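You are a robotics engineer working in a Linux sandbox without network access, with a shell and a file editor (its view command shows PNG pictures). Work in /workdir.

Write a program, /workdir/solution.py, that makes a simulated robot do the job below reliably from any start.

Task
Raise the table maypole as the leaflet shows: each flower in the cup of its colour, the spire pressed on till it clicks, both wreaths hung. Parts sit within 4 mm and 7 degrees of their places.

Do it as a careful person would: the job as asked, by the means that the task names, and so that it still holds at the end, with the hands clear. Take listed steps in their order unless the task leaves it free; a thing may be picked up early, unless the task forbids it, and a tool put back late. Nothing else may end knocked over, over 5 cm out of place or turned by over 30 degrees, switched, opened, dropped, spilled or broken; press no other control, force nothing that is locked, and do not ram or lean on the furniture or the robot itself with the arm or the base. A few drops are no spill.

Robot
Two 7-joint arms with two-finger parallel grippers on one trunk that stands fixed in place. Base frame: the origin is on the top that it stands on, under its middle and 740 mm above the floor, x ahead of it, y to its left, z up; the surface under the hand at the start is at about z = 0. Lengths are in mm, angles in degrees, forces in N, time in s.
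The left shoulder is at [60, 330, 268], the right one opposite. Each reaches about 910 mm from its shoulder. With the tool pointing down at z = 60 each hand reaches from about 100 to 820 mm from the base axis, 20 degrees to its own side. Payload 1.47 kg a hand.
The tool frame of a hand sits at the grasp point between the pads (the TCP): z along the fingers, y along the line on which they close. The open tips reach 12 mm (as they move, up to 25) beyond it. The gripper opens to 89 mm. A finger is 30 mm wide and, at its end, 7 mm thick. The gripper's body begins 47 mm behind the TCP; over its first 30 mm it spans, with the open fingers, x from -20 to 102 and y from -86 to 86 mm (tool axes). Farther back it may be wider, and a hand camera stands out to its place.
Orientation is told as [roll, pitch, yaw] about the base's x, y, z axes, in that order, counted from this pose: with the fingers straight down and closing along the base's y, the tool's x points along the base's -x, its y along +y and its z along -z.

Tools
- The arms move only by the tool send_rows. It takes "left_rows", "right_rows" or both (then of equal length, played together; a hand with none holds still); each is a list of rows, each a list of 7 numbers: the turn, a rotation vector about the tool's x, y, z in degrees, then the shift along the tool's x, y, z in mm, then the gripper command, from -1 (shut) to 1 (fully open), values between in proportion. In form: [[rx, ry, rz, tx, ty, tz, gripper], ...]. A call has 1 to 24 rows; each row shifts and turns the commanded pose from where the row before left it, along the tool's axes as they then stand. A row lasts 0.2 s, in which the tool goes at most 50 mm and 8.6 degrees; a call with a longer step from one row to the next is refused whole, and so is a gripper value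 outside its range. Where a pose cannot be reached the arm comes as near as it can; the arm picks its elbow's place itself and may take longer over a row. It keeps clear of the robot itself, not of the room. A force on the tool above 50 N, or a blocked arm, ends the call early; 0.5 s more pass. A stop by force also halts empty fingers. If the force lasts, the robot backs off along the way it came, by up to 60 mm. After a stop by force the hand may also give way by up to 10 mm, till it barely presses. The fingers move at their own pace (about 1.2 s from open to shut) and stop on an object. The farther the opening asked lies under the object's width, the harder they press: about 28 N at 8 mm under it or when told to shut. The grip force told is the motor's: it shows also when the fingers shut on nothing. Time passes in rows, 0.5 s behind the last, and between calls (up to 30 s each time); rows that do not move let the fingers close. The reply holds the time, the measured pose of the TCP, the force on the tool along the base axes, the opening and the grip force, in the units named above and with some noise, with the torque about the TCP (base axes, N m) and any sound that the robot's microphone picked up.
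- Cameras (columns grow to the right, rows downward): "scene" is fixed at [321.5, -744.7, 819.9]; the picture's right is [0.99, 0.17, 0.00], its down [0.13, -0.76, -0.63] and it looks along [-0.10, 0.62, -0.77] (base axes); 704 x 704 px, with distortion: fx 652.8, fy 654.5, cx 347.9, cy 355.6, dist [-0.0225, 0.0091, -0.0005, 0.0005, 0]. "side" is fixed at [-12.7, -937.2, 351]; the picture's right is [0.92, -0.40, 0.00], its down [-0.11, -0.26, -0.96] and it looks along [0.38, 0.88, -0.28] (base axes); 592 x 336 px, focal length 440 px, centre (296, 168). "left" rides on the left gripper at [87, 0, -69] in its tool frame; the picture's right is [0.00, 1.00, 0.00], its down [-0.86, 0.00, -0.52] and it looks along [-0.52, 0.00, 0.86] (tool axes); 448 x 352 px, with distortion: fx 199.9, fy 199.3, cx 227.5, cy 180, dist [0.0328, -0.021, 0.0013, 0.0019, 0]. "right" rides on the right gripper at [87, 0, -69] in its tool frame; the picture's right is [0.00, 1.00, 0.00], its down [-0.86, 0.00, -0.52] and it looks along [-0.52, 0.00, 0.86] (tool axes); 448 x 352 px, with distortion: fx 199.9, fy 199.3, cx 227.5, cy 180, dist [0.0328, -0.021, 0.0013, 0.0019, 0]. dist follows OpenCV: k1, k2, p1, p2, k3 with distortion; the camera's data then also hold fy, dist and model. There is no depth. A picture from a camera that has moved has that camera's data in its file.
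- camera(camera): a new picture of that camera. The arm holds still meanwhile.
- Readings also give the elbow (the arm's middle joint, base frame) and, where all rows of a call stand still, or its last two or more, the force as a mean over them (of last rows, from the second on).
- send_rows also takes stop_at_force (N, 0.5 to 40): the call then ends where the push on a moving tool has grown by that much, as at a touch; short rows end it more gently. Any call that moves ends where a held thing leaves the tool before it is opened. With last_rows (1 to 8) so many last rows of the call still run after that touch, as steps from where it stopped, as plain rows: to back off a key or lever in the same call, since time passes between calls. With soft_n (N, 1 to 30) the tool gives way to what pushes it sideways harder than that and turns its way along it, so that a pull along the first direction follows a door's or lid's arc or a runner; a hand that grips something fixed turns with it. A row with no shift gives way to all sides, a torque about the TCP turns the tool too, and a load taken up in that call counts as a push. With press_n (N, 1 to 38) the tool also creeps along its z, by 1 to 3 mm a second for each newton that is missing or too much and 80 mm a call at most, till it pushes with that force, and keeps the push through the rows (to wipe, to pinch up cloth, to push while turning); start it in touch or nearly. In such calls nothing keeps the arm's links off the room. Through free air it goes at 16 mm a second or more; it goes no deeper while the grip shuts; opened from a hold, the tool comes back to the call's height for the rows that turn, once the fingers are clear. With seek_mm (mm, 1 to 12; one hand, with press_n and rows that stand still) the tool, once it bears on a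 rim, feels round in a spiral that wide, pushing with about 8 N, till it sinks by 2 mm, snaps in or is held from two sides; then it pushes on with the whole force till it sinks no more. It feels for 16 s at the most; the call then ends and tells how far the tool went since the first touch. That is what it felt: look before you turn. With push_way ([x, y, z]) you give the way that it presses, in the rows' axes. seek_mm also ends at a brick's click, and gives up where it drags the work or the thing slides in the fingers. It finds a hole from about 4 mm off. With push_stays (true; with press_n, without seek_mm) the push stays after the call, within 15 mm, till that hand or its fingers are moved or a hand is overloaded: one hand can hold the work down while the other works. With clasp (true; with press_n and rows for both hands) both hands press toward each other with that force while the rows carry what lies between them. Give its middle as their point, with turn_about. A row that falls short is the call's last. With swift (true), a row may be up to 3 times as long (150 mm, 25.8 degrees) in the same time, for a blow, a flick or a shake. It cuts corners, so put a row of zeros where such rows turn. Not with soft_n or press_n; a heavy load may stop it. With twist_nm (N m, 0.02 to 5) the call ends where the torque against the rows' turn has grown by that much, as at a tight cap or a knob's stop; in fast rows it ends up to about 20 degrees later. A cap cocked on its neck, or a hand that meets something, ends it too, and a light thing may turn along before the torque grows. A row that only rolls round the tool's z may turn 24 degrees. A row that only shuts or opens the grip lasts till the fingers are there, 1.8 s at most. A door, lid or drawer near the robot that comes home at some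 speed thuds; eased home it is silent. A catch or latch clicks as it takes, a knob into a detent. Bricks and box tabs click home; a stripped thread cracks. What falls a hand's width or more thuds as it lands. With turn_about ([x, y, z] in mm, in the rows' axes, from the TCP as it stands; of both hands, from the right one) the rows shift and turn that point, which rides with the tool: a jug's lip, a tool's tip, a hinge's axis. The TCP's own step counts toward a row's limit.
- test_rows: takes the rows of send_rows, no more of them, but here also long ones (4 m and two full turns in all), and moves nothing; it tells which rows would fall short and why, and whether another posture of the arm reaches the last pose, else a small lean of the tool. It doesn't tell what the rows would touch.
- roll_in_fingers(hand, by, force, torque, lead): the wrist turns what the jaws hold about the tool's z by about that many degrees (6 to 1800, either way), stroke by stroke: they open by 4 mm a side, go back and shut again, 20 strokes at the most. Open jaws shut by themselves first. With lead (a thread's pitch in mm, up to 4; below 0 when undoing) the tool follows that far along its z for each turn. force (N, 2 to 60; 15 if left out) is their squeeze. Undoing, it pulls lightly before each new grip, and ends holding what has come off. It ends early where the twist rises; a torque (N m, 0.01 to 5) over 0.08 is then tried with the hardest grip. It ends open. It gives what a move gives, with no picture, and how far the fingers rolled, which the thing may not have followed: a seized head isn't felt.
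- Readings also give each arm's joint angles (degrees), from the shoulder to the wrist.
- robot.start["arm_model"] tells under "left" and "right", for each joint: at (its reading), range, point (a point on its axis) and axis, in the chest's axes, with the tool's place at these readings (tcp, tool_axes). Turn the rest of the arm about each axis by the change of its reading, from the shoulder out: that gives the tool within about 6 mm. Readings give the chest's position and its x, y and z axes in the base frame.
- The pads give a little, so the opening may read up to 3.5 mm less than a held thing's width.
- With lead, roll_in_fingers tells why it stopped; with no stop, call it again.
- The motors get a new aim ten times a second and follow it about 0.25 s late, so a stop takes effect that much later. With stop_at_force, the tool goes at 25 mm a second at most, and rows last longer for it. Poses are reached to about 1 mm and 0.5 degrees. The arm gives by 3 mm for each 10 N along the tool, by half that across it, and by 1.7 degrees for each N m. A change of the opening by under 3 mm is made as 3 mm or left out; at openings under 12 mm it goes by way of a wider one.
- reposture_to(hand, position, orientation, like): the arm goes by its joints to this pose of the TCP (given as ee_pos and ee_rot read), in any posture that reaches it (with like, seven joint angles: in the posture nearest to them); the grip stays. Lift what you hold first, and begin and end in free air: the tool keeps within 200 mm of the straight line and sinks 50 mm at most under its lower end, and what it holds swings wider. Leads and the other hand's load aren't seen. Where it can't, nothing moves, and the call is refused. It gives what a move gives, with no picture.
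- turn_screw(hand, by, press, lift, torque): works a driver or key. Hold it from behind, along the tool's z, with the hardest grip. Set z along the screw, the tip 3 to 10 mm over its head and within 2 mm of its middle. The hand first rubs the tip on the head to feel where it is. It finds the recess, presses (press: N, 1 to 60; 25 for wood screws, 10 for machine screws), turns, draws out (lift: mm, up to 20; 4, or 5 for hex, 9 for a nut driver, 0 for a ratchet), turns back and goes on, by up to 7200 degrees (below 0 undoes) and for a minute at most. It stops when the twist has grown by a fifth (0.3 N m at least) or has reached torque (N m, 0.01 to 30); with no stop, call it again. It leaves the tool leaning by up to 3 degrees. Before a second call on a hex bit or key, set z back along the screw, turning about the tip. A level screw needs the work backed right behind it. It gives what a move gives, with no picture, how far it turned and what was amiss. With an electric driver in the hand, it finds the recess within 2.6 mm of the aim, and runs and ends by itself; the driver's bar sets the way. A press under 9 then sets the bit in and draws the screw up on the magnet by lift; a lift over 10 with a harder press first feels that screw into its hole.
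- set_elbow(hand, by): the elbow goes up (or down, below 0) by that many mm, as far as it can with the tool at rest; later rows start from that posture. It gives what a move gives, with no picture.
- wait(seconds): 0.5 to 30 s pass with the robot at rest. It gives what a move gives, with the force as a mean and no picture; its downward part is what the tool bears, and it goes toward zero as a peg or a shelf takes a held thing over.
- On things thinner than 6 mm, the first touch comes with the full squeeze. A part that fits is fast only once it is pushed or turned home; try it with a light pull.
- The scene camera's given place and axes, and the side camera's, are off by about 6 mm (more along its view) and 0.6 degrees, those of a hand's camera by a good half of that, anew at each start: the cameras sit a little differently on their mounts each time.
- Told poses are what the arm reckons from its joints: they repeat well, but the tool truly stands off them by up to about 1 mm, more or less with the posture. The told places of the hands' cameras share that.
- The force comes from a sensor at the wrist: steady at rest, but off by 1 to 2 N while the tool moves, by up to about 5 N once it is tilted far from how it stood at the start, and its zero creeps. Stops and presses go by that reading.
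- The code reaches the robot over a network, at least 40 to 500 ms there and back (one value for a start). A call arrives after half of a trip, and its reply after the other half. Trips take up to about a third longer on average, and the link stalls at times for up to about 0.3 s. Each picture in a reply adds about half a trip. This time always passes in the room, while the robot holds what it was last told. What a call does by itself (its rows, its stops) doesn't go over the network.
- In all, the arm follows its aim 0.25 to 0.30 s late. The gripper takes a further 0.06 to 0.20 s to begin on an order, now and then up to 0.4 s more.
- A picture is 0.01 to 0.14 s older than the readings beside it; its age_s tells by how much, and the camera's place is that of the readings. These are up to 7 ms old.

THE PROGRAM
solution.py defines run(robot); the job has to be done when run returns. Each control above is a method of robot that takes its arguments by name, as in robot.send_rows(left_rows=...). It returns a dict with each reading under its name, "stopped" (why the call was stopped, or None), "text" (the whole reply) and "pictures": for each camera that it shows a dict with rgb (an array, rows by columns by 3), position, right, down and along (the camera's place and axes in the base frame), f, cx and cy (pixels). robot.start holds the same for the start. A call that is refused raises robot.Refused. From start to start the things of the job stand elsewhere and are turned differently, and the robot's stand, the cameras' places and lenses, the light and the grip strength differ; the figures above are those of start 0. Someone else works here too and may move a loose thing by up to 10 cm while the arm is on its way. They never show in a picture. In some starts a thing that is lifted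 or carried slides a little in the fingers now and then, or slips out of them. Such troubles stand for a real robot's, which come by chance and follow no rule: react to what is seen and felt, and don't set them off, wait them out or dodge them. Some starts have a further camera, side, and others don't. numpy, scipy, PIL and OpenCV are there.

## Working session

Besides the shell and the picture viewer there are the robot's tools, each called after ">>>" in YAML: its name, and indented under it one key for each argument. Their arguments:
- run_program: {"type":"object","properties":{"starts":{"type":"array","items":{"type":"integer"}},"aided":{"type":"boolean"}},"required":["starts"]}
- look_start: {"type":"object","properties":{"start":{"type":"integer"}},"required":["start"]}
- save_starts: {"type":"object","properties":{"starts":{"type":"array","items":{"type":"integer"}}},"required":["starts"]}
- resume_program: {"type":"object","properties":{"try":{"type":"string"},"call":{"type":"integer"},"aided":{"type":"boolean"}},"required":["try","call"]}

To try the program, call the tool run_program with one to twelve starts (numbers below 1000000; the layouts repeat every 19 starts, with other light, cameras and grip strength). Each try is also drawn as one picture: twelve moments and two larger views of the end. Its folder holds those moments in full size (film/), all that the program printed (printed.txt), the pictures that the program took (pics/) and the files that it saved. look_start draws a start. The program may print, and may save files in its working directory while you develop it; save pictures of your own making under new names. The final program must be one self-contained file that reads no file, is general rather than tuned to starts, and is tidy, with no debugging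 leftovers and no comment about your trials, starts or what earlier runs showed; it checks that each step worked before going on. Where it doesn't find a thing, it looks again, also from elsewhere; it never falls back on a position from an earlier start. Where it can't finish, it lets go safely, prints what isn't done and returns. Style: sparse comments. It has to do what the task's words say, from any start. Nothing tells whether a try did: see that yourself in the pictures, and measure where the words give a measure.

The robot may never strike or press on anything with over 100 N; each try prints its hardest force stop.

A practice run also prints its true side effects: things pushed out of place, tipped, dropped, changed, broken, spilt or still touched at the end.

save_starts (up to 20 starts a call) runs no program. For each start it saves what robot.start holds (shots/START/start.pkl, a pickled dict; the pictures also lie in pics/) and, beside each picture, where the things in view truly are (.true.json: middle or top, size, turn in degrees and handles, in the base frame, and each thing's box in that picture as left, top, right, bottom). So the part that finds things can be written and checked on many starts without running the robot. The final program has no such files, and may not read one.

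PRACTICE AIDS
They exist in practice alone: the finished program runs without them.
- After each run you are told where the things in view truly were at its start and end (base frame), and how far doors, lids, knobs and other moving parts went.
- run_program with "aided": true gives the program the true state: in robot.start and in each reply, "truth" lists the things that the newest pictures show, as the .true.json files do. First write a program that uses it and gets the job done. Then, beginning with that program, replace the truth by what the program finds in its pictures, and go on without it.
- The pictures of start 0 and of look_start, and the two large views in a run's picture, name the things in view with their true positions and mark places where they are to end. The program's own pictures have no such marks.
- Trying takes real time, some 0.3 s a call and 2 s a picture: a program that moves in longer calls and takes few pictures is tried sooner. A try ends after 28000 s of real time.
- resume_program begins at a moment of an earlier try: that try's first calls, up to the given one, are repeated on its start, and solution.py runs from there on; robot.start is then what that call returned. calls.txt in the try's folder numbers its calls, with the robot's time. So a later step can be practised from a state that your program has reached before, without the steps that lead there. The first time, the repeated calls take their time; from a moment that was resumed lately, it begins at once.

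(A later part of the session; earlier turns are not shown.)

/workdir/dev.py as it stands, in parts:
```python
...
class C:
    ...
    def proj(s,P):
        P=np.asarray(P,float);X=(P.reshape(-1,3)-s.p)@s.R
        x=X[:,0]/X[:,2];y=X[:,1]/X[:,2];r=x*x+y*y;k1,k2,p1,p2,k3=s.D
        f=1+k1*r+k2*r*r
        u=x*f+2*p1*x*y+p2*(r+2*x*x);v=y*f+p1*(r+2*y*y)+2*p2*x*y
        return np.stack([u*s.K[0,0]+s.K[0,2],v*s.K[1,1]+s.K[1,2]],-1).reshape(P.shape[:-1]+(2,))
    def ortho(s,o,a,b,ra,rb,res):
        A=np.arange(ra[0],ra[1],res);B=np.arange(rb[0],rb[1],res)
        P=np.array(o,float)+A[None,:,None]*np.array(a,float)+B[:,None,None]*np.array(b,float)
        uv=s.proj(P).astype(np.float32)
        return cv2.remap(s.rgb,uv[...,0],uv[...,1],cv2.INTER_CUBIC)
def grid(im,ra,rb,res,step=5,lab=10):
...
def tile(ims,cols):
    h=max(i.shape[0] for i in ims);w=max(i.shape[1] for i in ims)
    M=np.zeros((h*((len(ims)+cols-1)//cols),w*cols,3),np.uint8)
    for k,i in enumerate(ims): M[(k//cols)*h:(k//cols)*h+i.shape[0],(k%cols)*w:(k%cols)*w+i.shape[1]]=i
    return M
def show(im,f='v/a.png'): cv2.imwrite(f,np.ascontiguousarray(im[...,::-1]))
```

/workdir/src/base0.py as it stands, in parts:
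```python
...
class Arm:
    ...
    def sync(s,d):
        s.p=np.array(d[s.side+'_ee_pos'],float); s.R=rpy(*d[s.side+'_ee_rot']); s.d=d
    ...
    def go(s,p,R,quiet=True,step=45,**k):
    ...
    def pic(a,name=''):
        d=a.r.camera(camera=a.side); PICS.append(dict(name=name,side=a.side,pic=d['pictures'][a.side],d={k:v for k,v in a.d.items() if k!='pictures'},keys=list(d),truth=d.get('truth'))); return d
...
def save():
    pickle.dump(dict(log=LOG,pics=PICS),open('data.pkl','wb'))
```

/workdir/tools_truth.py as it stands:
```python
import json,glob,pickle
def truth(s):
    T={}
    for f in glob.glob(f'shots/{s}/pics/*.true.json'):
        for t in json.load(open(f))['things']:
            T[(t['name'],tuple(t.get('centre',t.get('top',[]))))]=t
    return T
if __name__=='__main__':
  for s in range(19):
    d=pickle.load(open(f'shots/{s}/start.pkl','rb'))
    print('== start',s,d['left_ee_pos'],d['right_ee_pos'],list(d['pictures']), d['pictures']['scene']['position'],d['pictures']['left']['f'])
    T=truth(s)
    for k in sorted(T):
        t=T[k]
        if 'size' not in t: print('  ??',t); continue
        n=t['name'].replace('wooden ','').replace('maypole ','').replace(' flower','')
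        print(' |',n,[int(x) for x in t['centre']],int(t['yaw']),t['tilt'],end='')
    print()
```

View /workdir/v/a.png

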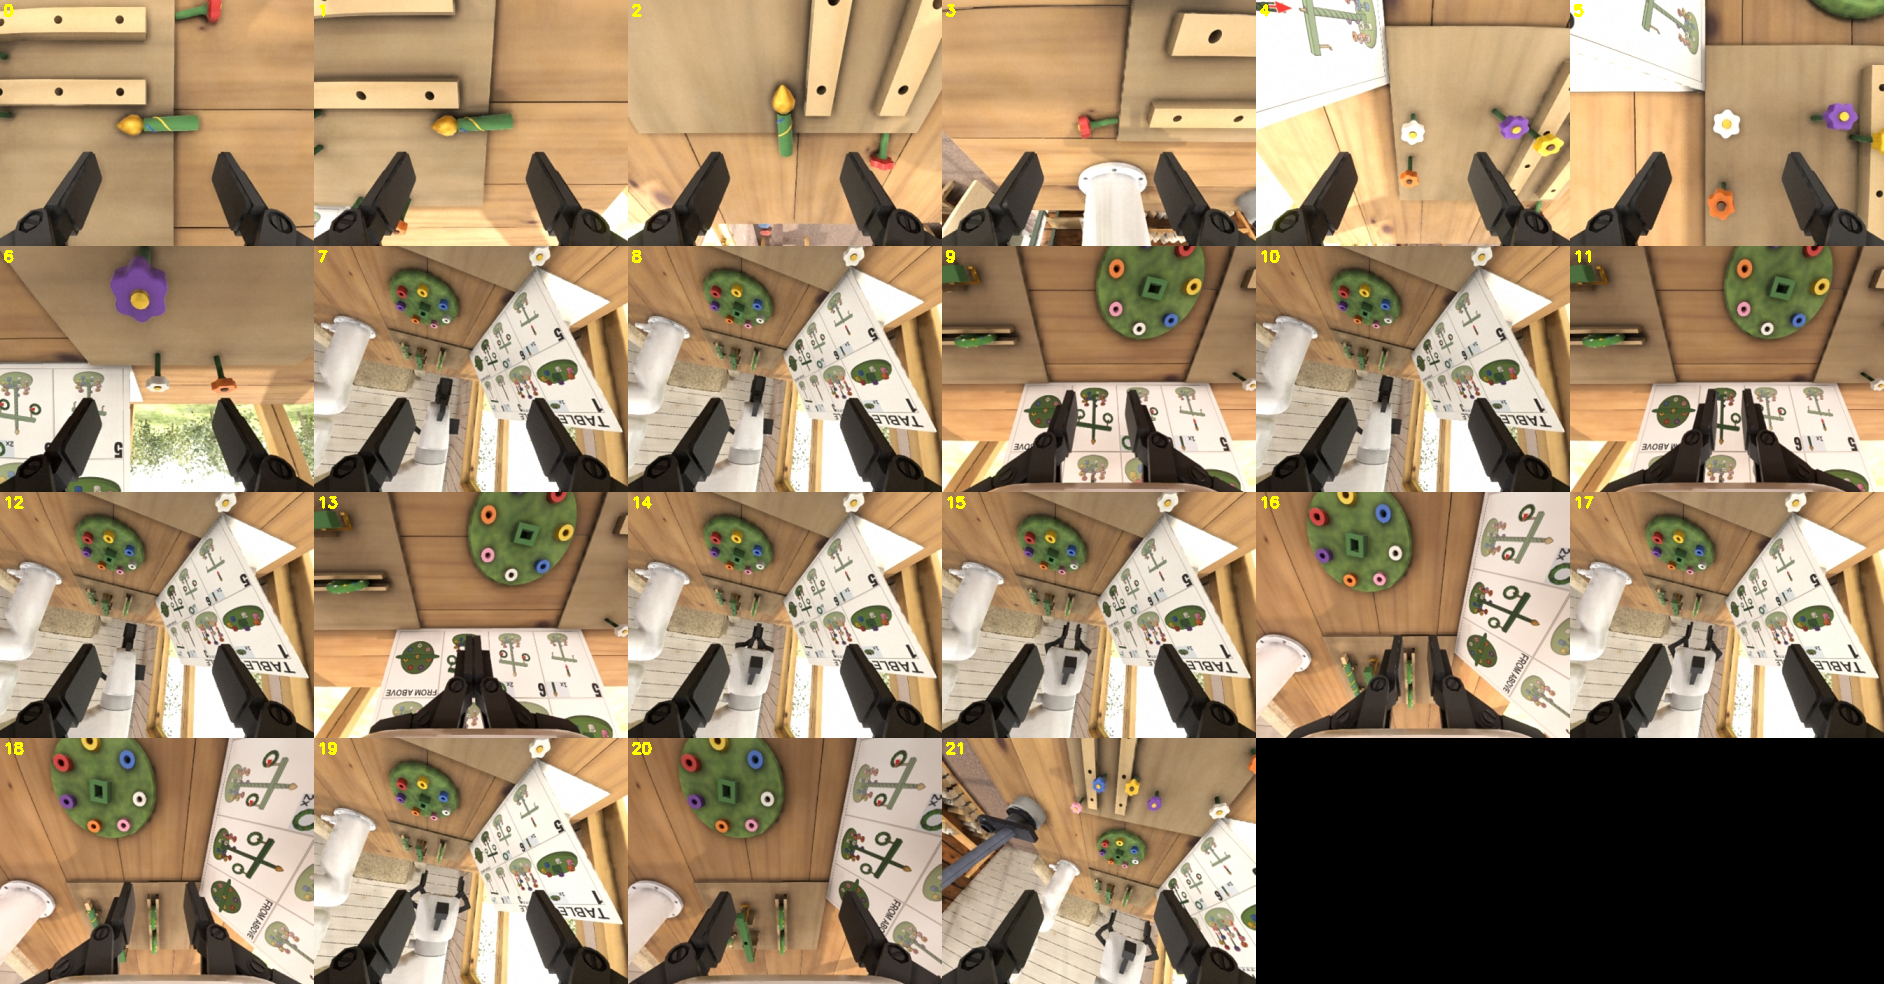

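```bash
cd /workdir; python3 -c "
from tools_truth import truth
S={}
for s in range(19):
    for t in truth(s).values():
        if 'size' in t: S.setdefault(t['name'],set()).add(tuple(t['size']))
print(S)
"; cat > t2.py <<'E'
from dev import *
D=pickle.load(open('runs/005_start0/data.pkl','rb'))
cal=np.load('v/cal5.npy'); cal[2]-=1
P=[p for p in D['pics'] if p['name']!='foot']
Cs=[C(p['pic'],cal) for p in P]
def O(i,o,a,b,ra,rb,res=1/7,**k): return grid(Cs[i].ortho(o,a,b,ra,rb,res),ra,rb,res,**k)
X,Y,Z=np.eye(3)
ims=[O(0,[332,312,18],Y,X,(-50,10),(-20,20)),O(0,[332,312,18],Y,X,(-10,50),(-20,20)),O(5,[472,136,52],Y,X,(-25,25),(-20,20)),O(3,[211,353,9],Y,np.array([.75,0,-.66]),(-30,30),(-20,20)),
O(6,[472,136,32],Y,-Z,(-30,30),(-30,30)),O(6,[368,129,52],Y,X,(-30,30),(-30,30)),O(7,[400,-150,200],X,-Z,(-150,150),(-270,30),1/1.4,step=10,lab=50),O(19,[400,-150,200],X,-Z,(-150,150),(-270,30),1/1.4,step=10,lab=50)]
show(tile(ims,4))
E
python3 t2.py
```

```text
{'maypole foot': {(164.0, 164.0, 43.0)}, 'white wooden flower': {(26.0, 26.0, 46.0)}, 'blue wooden flower': {(26.0, 26.0, 46.0)}, 'yellow wooden flower': {(26.0, 26.0, 46.0)}, 'red wooden flower': {(26.0, 26.0, 46.0)}, 'purple wooden flower': {(26.0, 26.0, 46.0)}, 'orange wooden flower': {(26.0, 26.0, 46.0)}, 'pink wooden flower': {(26.0, 26.0, 46.0)}, 'maypole mast': {(16.0, 16.0, 205.0)}, 'crossbar': {(190.0, 22.0, 51.0)}, 'wooden wreath': {(56.0, 56.0, 12.0)}, 'maypole spire': {(22.0, 22.0, 82.0)}, 'maypole leaflet': {(420.0, 193.0, 265.0)}, 'flower board': {(290.0, 320.0, 23.0)}, 'pole board': {(290.0, 320.0, 54.0)}}
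```

View /workdir/v/a.png

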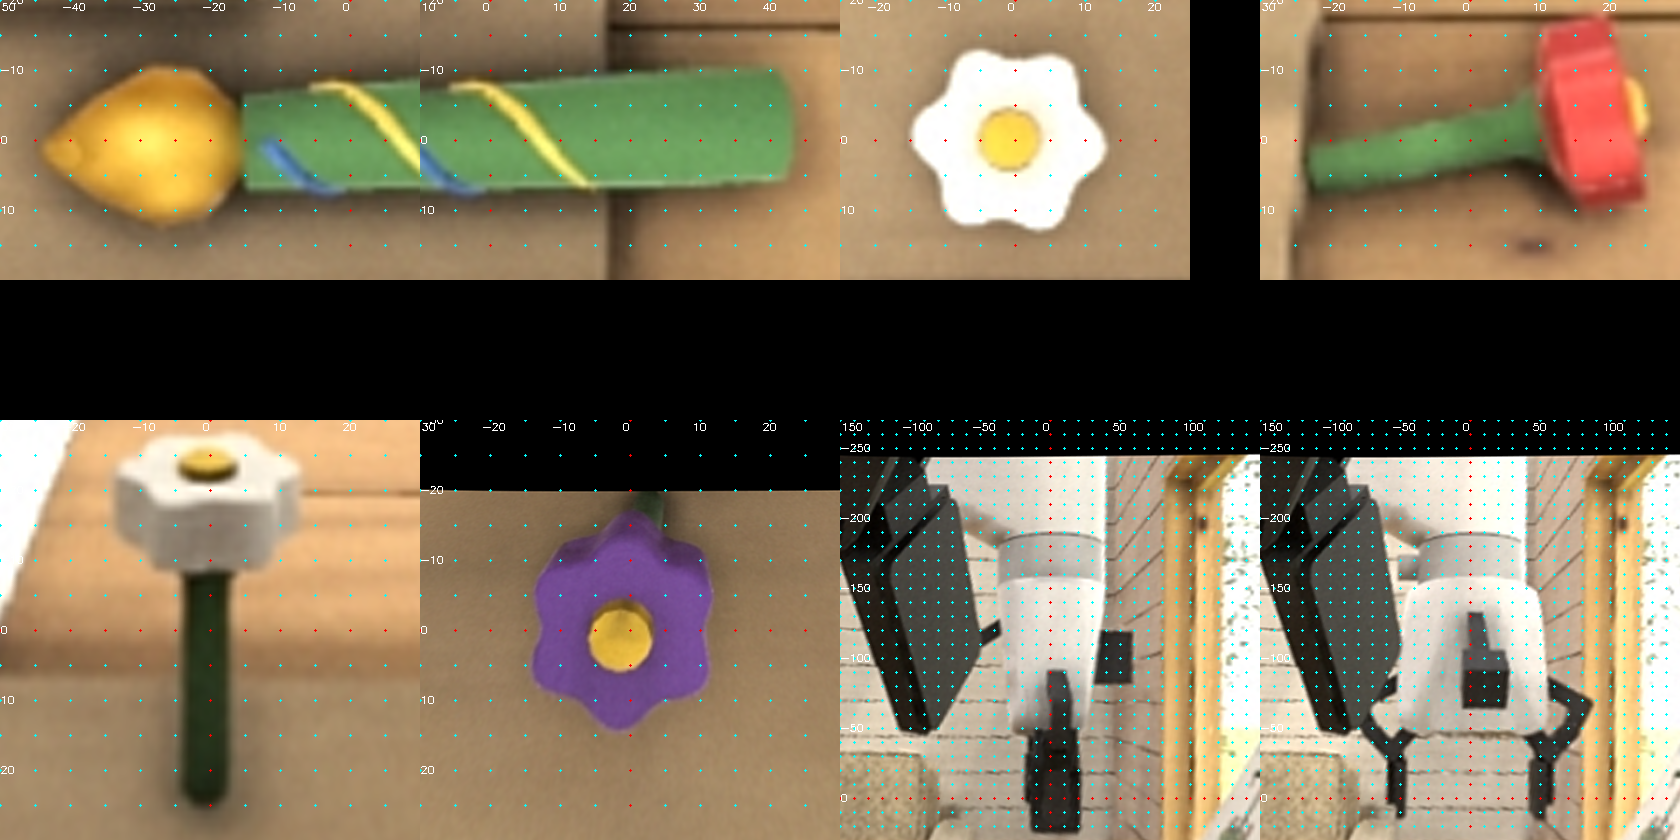

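```bash
cd /workdir; cat > kin0.py <<'E'
from dev import *
R0=np.diag([-1.,1.,-1.])
def rpy(r,p,y): return Rot.from_euler('xyz',[r,p,y],degrees=True).as_matrix()@R0
class K:
    def __init__(s,start,side):
        m=start['arm_model'][side]; c=np.array(start['chest position']); A=np.array(start['chest axes']).T
        s.q0=np.radians(m['at']); s.lim=np.radians(m['range']); s.P=np.array(m['point'])@A.T+c; s.A=np.array(m['axis'])@A.T; s.A/=np.linalg.norm(s.A,axis=1)[:,None]
        s.t=A@np.array(m['tcp'])+c; s.R=A@np.array(m['tool_axes']).T
    def fk(s,q):
        R=np.eye(3);t=np.zeros(3);P=[];A=[]
        for i in range(7):
            P.append(R@s.P[i]+t);A.append(R@s.A[i])
            r=cv2.Rodrigues(s.A[i]*(q[i]-s.q0[i]))[0]
            t=t+R@(s.P[i]-r@s.P[i]);R=R@r
        return R@s.t+t,R@s.R,np.array(P),np.array(A)
    def jac(s,q):
        p,R,P,A=s.fk(q); return p,R,np.vstack([np.cross(A,p-P).T/1000,A.T])
E
cat > t3.py <<'E'
from kin0 import *
for run,st in (('004_start7',7),('005_start0',0)):
  S=pickle.load(open(f'shots/{st}/start.pkl','rb'))
  D=pickle.load(open(f'runs/{run}/data.pkl','rb'))
  for l in D['log'][:32]:
    k=K(S,l['side']); q=np.radians(l['q0'])
    e=k.fk(np.radians(l['q']))[0]-l['pm']
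    rv=Rot.from_matrix(l['R0'].T@l['R']).as_rotvec()
    for u in np.linspace(0,1,40):
        for it in range(2):
            p,R,J=k.jac(q)
            err=np.r_[(l['p0']+(l['p']-l['p0'])*u-p)/1000,Rot.from_matrix(l['R0']@Rot.from_rotvec(rv*u).as_matrix()@R.T).as_rotvec()]
            q=q+np.linalg.pinv(J)@err
    n=np.linalg.svd(J)[2][-1]; n*=np.sign(n[2])
    print(l['side'][0],np.array(l['q']).round().astype(int),'dev %.1f'%(n@(np.array(l['q'])-np.degrees(q))),'fk %.1f'%np.linalg.norm(e), 'pull %.0f %.0f'%(n@(np.degrees(k.q0)-l['q']),n@(np.degrees(k.lim.mean(1))-l['q'])))
E
python3 t3.py
```

```text
l [  33  -49  -29  139  -22   87 -166] dev -11.5 fk 0.4 pull 14 -9
r [  58  -12  -17  134   -4   58 -137] dev 0.7 fk 0.4 pull -0 34
r [  48   24  -21  110   22   77 -164] dev 0.2 fk 0.3 pull 15 88
r [  59   -6  -18  142   -3   44 -136] dev 0.4 fk 0.3 pull 2 42
r [  56    8  -21  131   11   50 -153] dev -0.2 fk 0.4 pull 7 71
r [  46    3  -25  139   41   52 -129] dev 3.0 fk 0.4 pull -0 56
r [ 54  -4 -12 140  -1  44 -78] dev 0.2 fk 0.3 pull -3 42
r [  51    0  -17  143   16   37 -100] dev 0.2 fk 0.2 pull -4 47
r [ 69 -17 -26 166  61   2 -78] dev -10.6 fk 0.6 pull 17 15
r [ 30  -3  11 138   1  44 -20] dev 2.7 fk 0.8 pull -34 13
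r [ 31  -8   8 154  12  24 -32] dev 0.3 fk 0.8 pull -22 9
r [ -8 -26  64 164 -10  11  68] dev -0.9 fk 0.6 pull 73 15
r [  2  -4  37 139   4  44  36] dev -2.8 fk 0.3 pull -65 -23
r [  3  -8  42 152  -4  27  49] dev -0.4 fk 0.5 pull -39 -17
r [  6  17  55 128 -43  68 147] dev 3.6 fk 0.5 pull -147 -77
r [-12  -8  50 141   9  44  92] dev 1.5 fk 0.6 pull -60 -31
r [-11   5  58 138 -20  44 122] dev 1.6 fk 0.6 pull -132 -65
r [  5 -16  33 132   9  62 -28] dev 1.1 fk 0.7 pull -49 -28
r [  4 -32   6 147   3  65 -83] dev -1.7 fk 0.3 pull -34 -29
r [ -5 -35  -5 152  -3  62 -97] dev 1.4 fk 0.5 pull -33 -30
r [   0  -40  -22  172   12   54 -114] dev -0.7 fk 0.4 pull -20 -29
r [  -5  -15  -46  149    7   60 -142] dev -1.2 fk 0.3 pull -26 -3
r [   4  -17  -35  151   15   56 -128] dev -0.0 fk 0.2 pull -25 -3
r [  10  -22  -27  159   20   49 -119] dev -0.1 fk 0.3 pull -23 -11
r [  14   -1  -30  140   30   52 -127] dev -0.3 fk 0.4 pull -21 29
r [ 15 -35  14 168  -6  52 -59] dev 0.9 fk 0.3 pull -16 -21
r [-11 -41 -10 174 -30  45 -88] dev -1.5 fk 0.4 pull -14 -17
r [  0 -27   0 161 -20  48 -76] dev -0.4 fk 0.4 pull -25 -15
r [  8 -21   9 159 -15  47 -63] dev -0.5 fk 0.4 pull -28 -13
r [  3  -4   6 144 -21  45 -66] dev -0.1 fk 0.5 pull -49 -4
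r [-13 -35   2 153   2  62 -12] dev 2.4 fk 0.2 pull -16 -14
r [  52 -110  -54  181  -68   98   49] dev -22.3 fk 0.4 pull 36 108
r [  45  -55  -36  138  -28   91 -158] dev 1.2 fk 0.4 pull 2 10
l [  72    3  -14  118    1   59 -123] dev 3.1 fk 0.6 pull -0 65
l [  57   31  -15   98   28   77 -149] dev -2.8 fk 0.3 pull 11 92
l [  76    9  -17  125    4   47 -123] dev 1.4 fk 1.0 pull 6 78
l [  62    8  -18  134   51   42 -116] dev 3.4 fk 0.4 pull -1 69
l [ 82  11 -23 122   6  48 -65] dev -6.6 fk 0.3 pull 8 81
l [ 87   1 -17 151  68  -4 -60] dev 3.6 fk 0.4 pull 12 83
l [126  34 -75 119  40  58 -30] dev -79.8 fk 0.2 pull 76 151
l [129  12 -59 138 -36  31 102] dev 114.5 fk 0.8 pull -88 -44
l [ 99  14 -44 122  13  49  48] dev 1.6 fk 0.5 pull 10 87
l [ 99 -19 -44 132 -15  63 -27] dev 1.0 fk 0.3 pull 60 94
l [  90  -57  -62  139  -48   81 -125] dev -1.4 fk 0.3 pull 43 65
l [ 105  -58  -96  130  -46   88 -136] dev 0.7 fk 0.4 pull -11 2
l [  72  -61  -74  160  -65   68 -129] dev 1.8 fk 0.3 pull 34 71
l [ 62 -49 -68 163 -56  57 -47] dev -0.7 fk 0.5 pull 52 79
l [ 28 -56 -44 175 -38  69  22] dev 1.5 fk 0.5 pull 64 82
l [ 137  -21 -110  128  -26   48  -45] dev -8.4 fk 0.5 pull 50 129
l [ 109  -41 -102  140  -20   29  -69] dev -1.9 fk 0.3 pull -25 28
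l [ 96 -11 -70 151 -80  22 -82] dev 1.0 fk 0.9 pull 40 108
l [  93  -43  -50  120  -31   91 -129] dev -0.0 fk 0.3 pull 39 58
l [ 113 -116  -54  143  -73   91 -175] dev 48.0 fk 0.5 pull -74 -90
r [  67  -18  -36  137  -12   59 -142] dev -0.1 fk 0.6 pull 7 42
r [  67  -18  -36  137  -12   59 -142] dev -0.0 fk 0.7 pull 7 42
r [  67  -18  -36  137  -12   59 -142] dev 0.0 fk 0.7 pull 7 42
r [  67  -18  -36  137  -12   59 -142] dev 0.0 fk 0.6 pull 7 42
r [ 54 -16 -25 137  -8  58 -56] dev -0.5 fk 0.6 pull 7 46
r [ 54 -16 -25 137  -8  58 -56] dev -0.0 fk 0.5 pull 7 46
r [ 54 -16 -25 137  -8  58 -56] dev -0.0 fk 0.6 pull 7 46
r [ 54 -16 -25 137  -8  58 -56] dev 0.0 fk 0.9 pull 7 46
l [  99  -68  -48  120  -48  111 -124] dev -11.3 fk 0.1 pull -59 -77
l [ 133 -116  -39  126  -53  121 -175] dev 30.1 fk 0.2 pull -73 -74
r [  57   -1  -42  141   -1   40 -165] dev 4.4 fk 0.2 pull 7 67
```

```bash
cd /workdir; cat src/base0.py > solution.py; cat >> solution.py <<'E'
def run(robot):
    L=Arm(robot,'left');Rr=Arm(robot,'right')
    T={t['name']:t for t in robot.start['truth']}
    def tr(n):
        d=L.pic(); t=[t for t in d['truth'] if t['name']==n]; 
        return (t[0]['centre'],t[0]['yaw'],t[0]['tilt']) if t else None
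    def st(tag,d=None):
        d=d or L.d; print(tag,d['time'],d['left_ee_pos'],d['left_ee_rot'],d['left_wrist_force'],d['left_gripper_width'],d['left_grasp_force'],d['stopped'],{k:v for k,v in d.items() if not k.startswith(('left_','right','chest')) and k not in('text','truth','pictures','time','stopped')})
    def grip(g):
        L.g=g; L.d=robot.send_rows(left_rows=[[0,0,0,0,0,0,g]])
    f=np.array(T['maypole foot']['centre']); fy=T['maypole foot']['yaw']
    Rr.go([330,-380,300],rpy(0,0,0))
    L.go([380,200,200],rpy(0,0,0)); st('a')
    for dx in (0,0.3,0.3,0.3,0.3,-0.3,-0.3,-0.3,-0.3,0,0):
        L.go(L.p+[dx,dx,0],L.R); print(L.p.round(1),L.d['left_ee_pos'],L.d['left_ee_rot'])
    names='white blue yellow red purple orange pink'.split()
    for n,off in (('white',0),('blue',1),('yellow',2),('purple',3)):
        t=T[n+' wooden flower']; c=np.array(t['centre']); yaw=(t['yaw']+30)%60
        R=rpy(0,0,yaw); L.g=-0.15
        L.go(c+[0,0,110],R); L.go(c+[0,0,16+13],R); st('at'); grip(-1); st('shut')
        L.go(c+[0,0,110],R); st('up'); print(tr(t['name']))
        a=np.radians(fy-90+names.index(n)*360/7); cup=np.array([f[0]+58*np.cos(a)+off,f[1]+58*np.sin(a),34.5])
        R=rpy(0,0,(fy+30)%60)
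        L.go(cup+[0,0,110],R); L.go(cup+[0,0,52+5],R); st('pre'); print(tr(t['name']))
        L.go(cup+[0,0,52-28],R,step=2,stop_at_force=4); L.sync(L.d); st('in'); print(tr(t['name']))
        if L.p[2]>cup[2]+46:
            d=robot.send_rows(left_rows=[[0,0,0,0,0,0,-1]]*2,press_n=6,seek_mm=5); L.sync(d); st('seek');print(tr(t['name']))
        grip(-0.2); L.go(L.p+[0,0,80],R); print('end',cup.round(1),tr(t['name']),tr('maypole foot'))
    save()
E
```

```text
(no output)
```

>>> run_program:
  starts: [7]
  aided: true

```text
start 7: the program ran to its end; ended at 90 s after 75 calls; force stops 0; side effects: none; picture: runs/006_start7/film.png
truly, at the start (base frame, mm): maypole foot middle [365.0, -73.0, 22.0], turned 57.0 degrees; white wooden flower middle [479.0, 168.0, 32.0], turned -128.0 degrees; blue wooden flower middle [322.0, 187.0, 32.0], turned 116.0 degrees; yellow wooden flower middle [382.0, 201.0, 32.0], turned -133.0 degrees; red wooden flower middle [216.0, 228.0, 23.0], turned -143.0 degrees; purple wooden flower middle [406.0, 140.0, 32.0], turned 165.0 degrees; orange wooden flower middle [440.0, 275.0, 32.0], turned 95.0 degrees; pink wooden flower middle [203.0, 317.0, 23.0], turned -98.0 degrees; maypole mast middle [277.0, -385.0, 25.0], turned 180.0 degrees; crossbar middle [346.0, -382.0, 45.0], turned -90.0 degrees; wooden wreath middle [436.0, -327.0, 37.0], turned -90.0 degrees; wooden wreath middle [436.0, -437.0, 37.0], turned -90.0 degrees; maypole spire middle [488.0, 233.0, 19.0], turned 74.0 degrees; flower board middle [391.0, 218.0, 12.0], turned -90.0 degrees; maypole leaflet middle [648.0, -82.0, 133.0], turned -90.0 degrees; pole board middle [391.0, -382.0, 27.0], turned -90.0 degrees
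truly, at the end (base frame, mm): maypole foot middle [365.0, -73.0, 22.0], turned 57.0 degrees; white wooden flower middle [413.0, -105.0, 44.0], turned -124.0 degrees; blue wooden flower middle [420.0, -55.0, 44.0], turned 117.0 degrees; yellow wooden flower middle [385.0, -19.0, 44.0], turned -123.0 degrees; red wooden flower middle [216.0, 228.0, 23.0], turned -143.0 degrees; purple wooden flower middle [307.0, -66.0, 44.0], turned 178.0 degrees; orange wooden flower middle [440.0, 275.0, 32.0], turned 95.0 degrees; pink wooden flower middle [203.0, 317.0, 23.0], turned -98.0 degrees; maypole mast middle [277.0, -385.0, 25.0], turned 180.0 degrees; crossbar middle [346.0, -382.0, 45.0], turned -90.0 degrees; wooden wreath middle [436.0, -327.0, 37.0], turned -90.0 degrees; wooden wreath middle [436.0, -437.0, 37.0], turned -90.0 degrees; maypole spire middle [488.0, 233.0, 19.0], turned 74.0 degrees; pole board middle [391.0, -382.0, 27.0], turned -90.0 degrees; flower board middle [391.0, 218.0, 12.0], turned -90.0 degrees; maypole leaflet middle [648.0, -82.0, 133.0], turned -90.0 degrees
ank and bears again, or is held from two sides; the commanded pose is now the measured one {"left joints allow a turn about the tool's z of": [110.0, -320.0], 'the left tool went since the first touch': [-0.4, 0.1, -13.0], 'stopped in row 2 (left hand)': 'it sank and bears again, or is held from two sides; the commanded pose is now the measured one'}
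([385.0, -19.0, 44.0], -123.0, 2)
end [387.  -18.5  34.5] ([385.0, -19.0, 44.0], -123.0, 0) ([365.0, -73.0, 22.0], 57.0, 0)
at 73.4 [405.8, 140.0, 61.2] [-0.2, 0.1, 15.2] [-0.1, -0.3, -0.2] 38.4 0.1 None {"left joints allow a turn about the tool's z of": [40.0, -310.0]}
shut 74.8 [405.8, 140.0, 61.2] [-0.2, 0.1, 15.2] [-0.3, -0.2, 0.3] 24.9 28.2 None {"left joints allow a turn about the tool's z of": [40.0, -310.0]}
up 76.2 [406.5, 139.8, 142.4] [-0.1, 0.1, 15.2] [-0.1, -0.1, 0.0] 24.9 27.4 None {"left joints allow a turn about the tool's z of": [40.0, -310.0]}
([406.0, 140.0, 113.0], 165.0, 0)
pre 79.8 [310.5, -65.5, 91.4] [0.2, 0.0, 27.1] [-0.2, -0.1, 0.0] 24.9 28.2 None {"left joints allow a turn about the tool's z of": [80.0, -280.0]}
([310.0, -65.0, 62.0], 177.0, 0)
go [310.5 -65.6  58.5] [-0.2 -0.6 28.8] [0.2, 0.0, 27.1] [50.2, 12.0, 7.7, 127.5, -2.5, 40.9, -93.3] stopped in row 5 (left hand): the force on the tool changed by as much as was asked; the commanded pose now lies on the row's line, as far along as the tool got [-0.1, -0.1, 0.5]
in 81.4 [310.3, -66.2, 87.3] [0.2, 0.0, 27.1] [-0.1, -0.1, 0.5] 24.9 27.9 stopped in row 5 (left hand): the force on the tool changed by as much as was asked; the commanded pose now lies on the row's line, as far along as the tool got {"left joints allow a turn about the tool's z of": [80.0, -280.0], 'stopped in row 5 (left hand)': "the force on the tool changed by as much as was asked; the commanded pose now lies on the row's line, as far along as the tool got"}
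([310.0, -66.0, 58.0], 177.0, 0)
seek 87.6 [306.5, -66.3, 73.0] [0.1, -0.1, 27.0] [-0.4, 0.0, 0.3] 24.9 27.6 stopped in row 2 (left hand): it sank and bears again, or is held from two sides; the commanded pose is now the measured one {"left joints allow a turn about the tool's z of": [90.0, -280.0], 'the left tool went since the first touch': [-4.1, 0.3, -14.2], 'stopped in row 2 (left hand)': 'it sank and bears again, or is held from two sides; the commanded pose is now the measured one'}
([307.0, -66.0, 44.0], 178.0, 2)
end [310.5 -65.6  34.5] ([308.0, -65.0, 44.0], 178.0, 2) ([365.0, -73.0, 22.0], 57.0, 0)
```

```bash
cd /workdir; sed -e 's/{"left joints[^]]*\]//' -e "s/'stopped in row.*//" -e 's/the force on the tool changed.*got/TOUCH/' runs/006_start7/printed.txt | head -46 | cut -c1-230
```

```text
a 3.6 [379.5, 200.4, 199.8] [0.0, 0.0, 0.0] [0.1, 0.0, -0.2] 88.8 0.0 None }
[380. 200. 200.] [379.6, 200.3, 199.9] [0.0, 0.0, 0.0]
[380.3 200.3 200. ] [379.6, 200.3, 199.9] [0.0, 0.0, 0.0]
[380.6 200.6 200. ] [381.1, 200.6, 200.2] [0.0, 0.0, 0.0]
[380.9 200.9 200. ] [381.1, 200.6, 200.2] [0.0, 0.0, 0.0]
[381.2 201.2 200. ] [381.1, 200.6, 200.2] [0.0, 0.0, 0.0]
[380.9 200.9 200. ] [381.1, 200.6, 200.2] [0.0, 0.0, 0.0]
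[380.6 200.6 200. ] [381.1, 200.6, 200.2] [0.0, 0.0, 0.0]
[380.3 200.3 200. ] [379.6, 200.2, 199.8] [0.0, 0.0, 0.0]
[380. 200. 200.] [379.6, 200.2, 199.8] [0.0, 0.0, 0.0]
[380. 200. 200.] [379.6, 200.2, 199.8] [0.0, 0.0, 0.0]
[380. 200. 200.] [379.6, 200.2, 199.8] [0.0, 0.0, 0.0]
at 19.6 [478.4, 168.0, 61.0] [0.0, 0.1, 21.9] [0.0, -0.2, 0.1] 38.1 0.1 None }
shut 21.0 [478.4, 168.0, 61.1] [0.0, 0.1, 21.9] [0.1, -0.1, 0.3] 24.9 27.8 None }
up 22.4 [479.0, 168.1, 142.3] [-0.1, 0.0, 21.9] [0.0, -0.1, 0.1] 24.9 27.9 None }
([479.0, 168.0, 113.0], -128.0, 1)
pre 26.2 [413.4, -104.3, 92.1] [0.0, 0.0, 26.7] [-0.3, -0.1, 0.0] 24.9 27.6 None }
([413.0, -104.0, 63.0], -124.0, 1)
go [ 413.6 -104.6   58.5] [-0.  -0.1 14.7] [0.0, 0.0, 26.7] [52.6, 28.0, -1.9, 105.9, 1.3, 46.0, -103.2] stopped in row 12 (left hand): TOUCH [0.0, -0.6, 0.3]
in 29.3 [413.6, -104.7, 73.2] [0.0, 0.0, 26.7] [0.0, -0.6, 0.3] 24.9 27.8 stopped in row 12 (left hand): TOUCH , 
([413.0, -105.0, 44.0], -124.0, 0)
end [ 413.6 -104.6   34.5] ([413.0, -105.0, 44.0], -124.0, 1) ([365.0, -73.0, 22.0], 57.0, 0)
at 35.9 [320.4, 186.9, 60.8] [0.1, -0.1, 26.1] [-0.3, -0.2, 0.2] 38.4 0.1 None }
shut 37.3 [320.3, 186.9, 60.8] [0.1, -0.1, 26.1] [-0.2, -0.2, 0.4] 25.2 27.9 None }
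up 38.6 [320.3, 186.9, 142.1] [0.1, -0.1, 26.1] [0.1, -0.2, 0.1] 25.2 27.8 None }
([321.0, 187.0, 113.0], 116.0, 1)
pre 42.3 [420.6, -54.6, 91.2] [0.1, -0.3, 27.1] [0.1, 0.0, 0.0] 25.2 28.0 None }
([422.0, -54.0, 62.0], 117.0, 1)
go [421.  -54.7  58.5] [-0.4  0.4 27.7] [0.0, -0.2, 27.1] [48.5, 21.3, -1.7, 114.1, 0.6, 44.7, -106.4] stopped in row 5 (left hand): TOUCH [-1.0, -0.8, 0.4]
in 44.0 [420.6, -54.3, 86.2] [0.0, -0.2, 27.1] [-1.0, -0.8, 0.4] 25.2 28.2 stopped in row 5 (left hand): TOUCH , 
([421.0, -54.0, 57.0], 117.0, 1)
seek 48.9 [420.2, -54.4, 73.1] [-0.5, -0.3, 27.1] [-0.9, -0.3, 0.5] 25.2 27.8 stopped in row 2 (left hand): it sank and bears again, or is held from two sides; the commanded pose is now the measured one , 'the left tool went since
([420.0, -55.0, 44.0], 117.0, 3)
end [421.  -54.7  34.5] ([420.0, -55.0, 44.0], 117.0, 1) ([365.0, -73.0, 22.0], 57.0, 0)
at 55.3 [381.9, 201.5, 61.1] [-0.2, 0.0, 17.0] [0.0, -0.3, 0.1] 38.4 0.0 None }
shut 56.5 [381.9, 201.5, 61.1] [-0.2, 0.0, 17.0] [-0.1, -0.2, 0.1] 24.9 27.8 None }
up 57.9 [381.5, 201.1, 142.2] [-0.2, 0.0, 17.0] [-0.3, -0.2, 0.0] 24.9 28.4 None }
([381.0, 200.0, 113.0], -133.0, 1)
pre 61.3 [386.7, -18.7, 91.8] [0.1, -0.3, 26.9] [-0.2, -0.2, 0.0] 24.9 28.2 None }
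([386.0, -19.0, 63.0], -123.0, 1)
go [387.  -18.5  58.5] [-0.5 -0.6 27.6] [0.1, -0.3, 26.9] [45.4, 13.4, 1.6, 125.6, -1.0, 41.0, -105.3] stopped in row 5 (left hand): TOUCH [-0.3, -0.1, 0.0]
in 63.0 [386.5, -19.1, 86.1] [0.1, -0.3, 26.9] [-0.3, -0.1, 0.0] 24.9 27.9 stopped in row 5 (left hand): TOUCH , 
([386.0, -19.0, 57.0], -123.0, 1)
seek 67.4 [386.4, -18.9, 72.8] [0.2, -0.1, 27.0] [-0.3, -0.2, 0.1] 24.9 27.7 stopped in row 2 (left hand): it sank and bears again, or is held from two sides; the commanded pose is now the measured one , 'the left tool went since 
([385.0, -19.0, 44.0], -123.0, 2)
end [387.  -18.5  34.5] ([385.0, -19.0, 44.0], -123.0, 0) ([365.0, -73.0, 22.0], 57.0, 0)
```

```bash
cd /workdir; cat > t2.py <<'E'
from kin0 import *
S={s:pickle.load(open(f'shots/{s}/start.pkl','rb')) for s in range(19)}
def O(s,c,o,a,b,ra,rb,res=1,**k): return grid(C(S[s]['pictures'][c]).ortho(o,a,b,ra,rb,res),ra,rb,res,step=25,lab=50)
X,Y,Z=np.eye(3)
ims=[O(4,'scene',[0,0,0],X,-Z,(-200,200),(-400,20)),O(10,'scene',[0,0,0],X,-Z,(-200,200),(-400,20)),O(3,'scene',[0,0,100],X,Y,(-120,120),(-120,120),.6),O(1,'scene',[0,0,100],X,Y,(-120,120),(-120,120),.6)]
for s in (1,6,10,0):
    c=C(S[s]['pictures']['scene']); im=c.rgb.copy()
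    for side in ('left','right'):
        k=K(S[s],side); p,R,P,A=k.fk(k.q0)
        pts=np.array([[60,P[0,1],0],P[1],P[2],P[3],P[4],P[6],p])
        uv=c.proj(pts).astype(int)
        cv2.polylines(im,[uv],False,(255,0,0),1)
        for q,u in zip(pts,uv): cv2.circle(im,tuple(int(x) for x in u),int(50*c.K[0,0]/((q-c.p)@c.R[:,2])),(0,0,255),1)
    ims.append(cv2.resize(im,(420,420),interpolation=cv2.INTER_AREA))
show(tile(ims,4))
E
python3 t2.py
```

```text
(no output)
```

View /workdir/v/a.png

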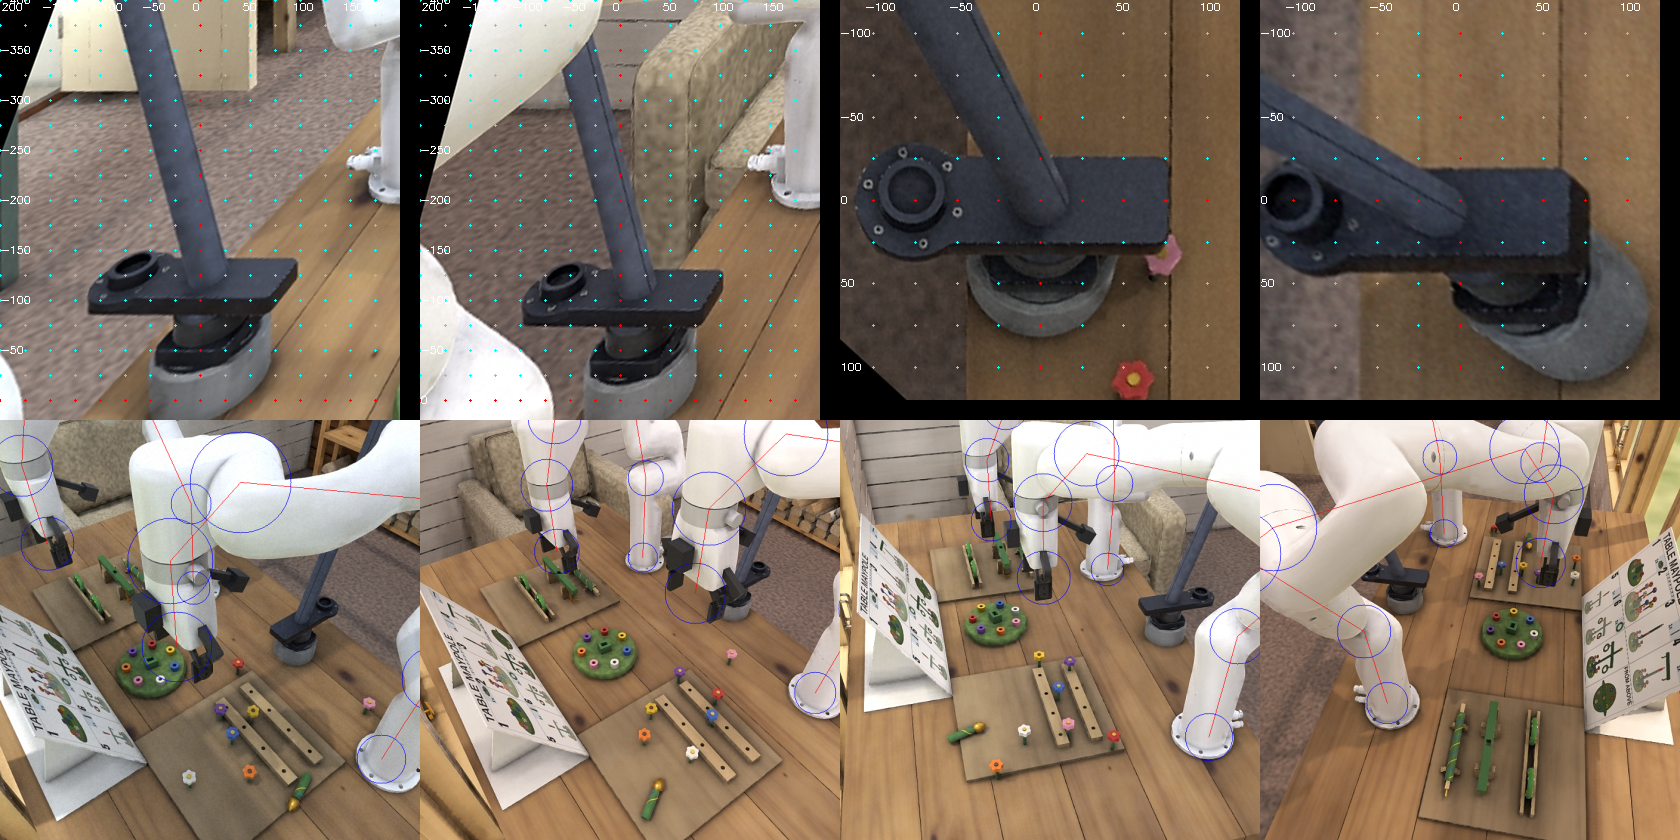

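```bash
cd /workdir; cat > t2.py <<'E'
from dev import *
D=pickle.load(open('runs/004_start7/data.pkl','rb'))
P=[p for p in D['pics'] if p['name']=='pole']
Cs=[C(p['pic'],np.load('v/cal4.npy')) for p in P]
D=pickle.load(open('runs/005_start0/data.pkl','rb'))
C5=[C(p['pic'],np.load('v/cal5.npy')) for p in D['pics'] if p['name']!='foot']
def O(c,o,a,b,ra,rb,res=.5,step=10,lab=20): return grid(c.ortho(o,a,b,ra,rb,res),ra,rb,res,step,lab)
X,Y,Z=np.eye(3)
S={s:pickle.load(open(f'shots/{s}/start.pkl','rb')) for s in (7,10,6)}
ims=[O(Cs[2],[391,-382,28],Y,X,(-125,125),(-150,80)),O(Cs[33],[391,-382,30],Y,X,(-125,125),(-100,130)),O(Cs[9],[391,-382+100,0],X,-Z,(-0,100),(-80,12),.2,5,10),
O(Cs[5],[391,-382+45,0],X,-Z,(-150,-20),(-80,12),.26,5,10),O(C5[0],[340,185,23],Y,X,(-100,150),(-150,80)),O(C(S[10]['pictures']['scene']),[646,-115+210,0],X,-Z,(-160,140),(-280,0),.6,20,40)]
show(tile(ims,3))
E
python3 t2.py
```

```text
(no output)
```

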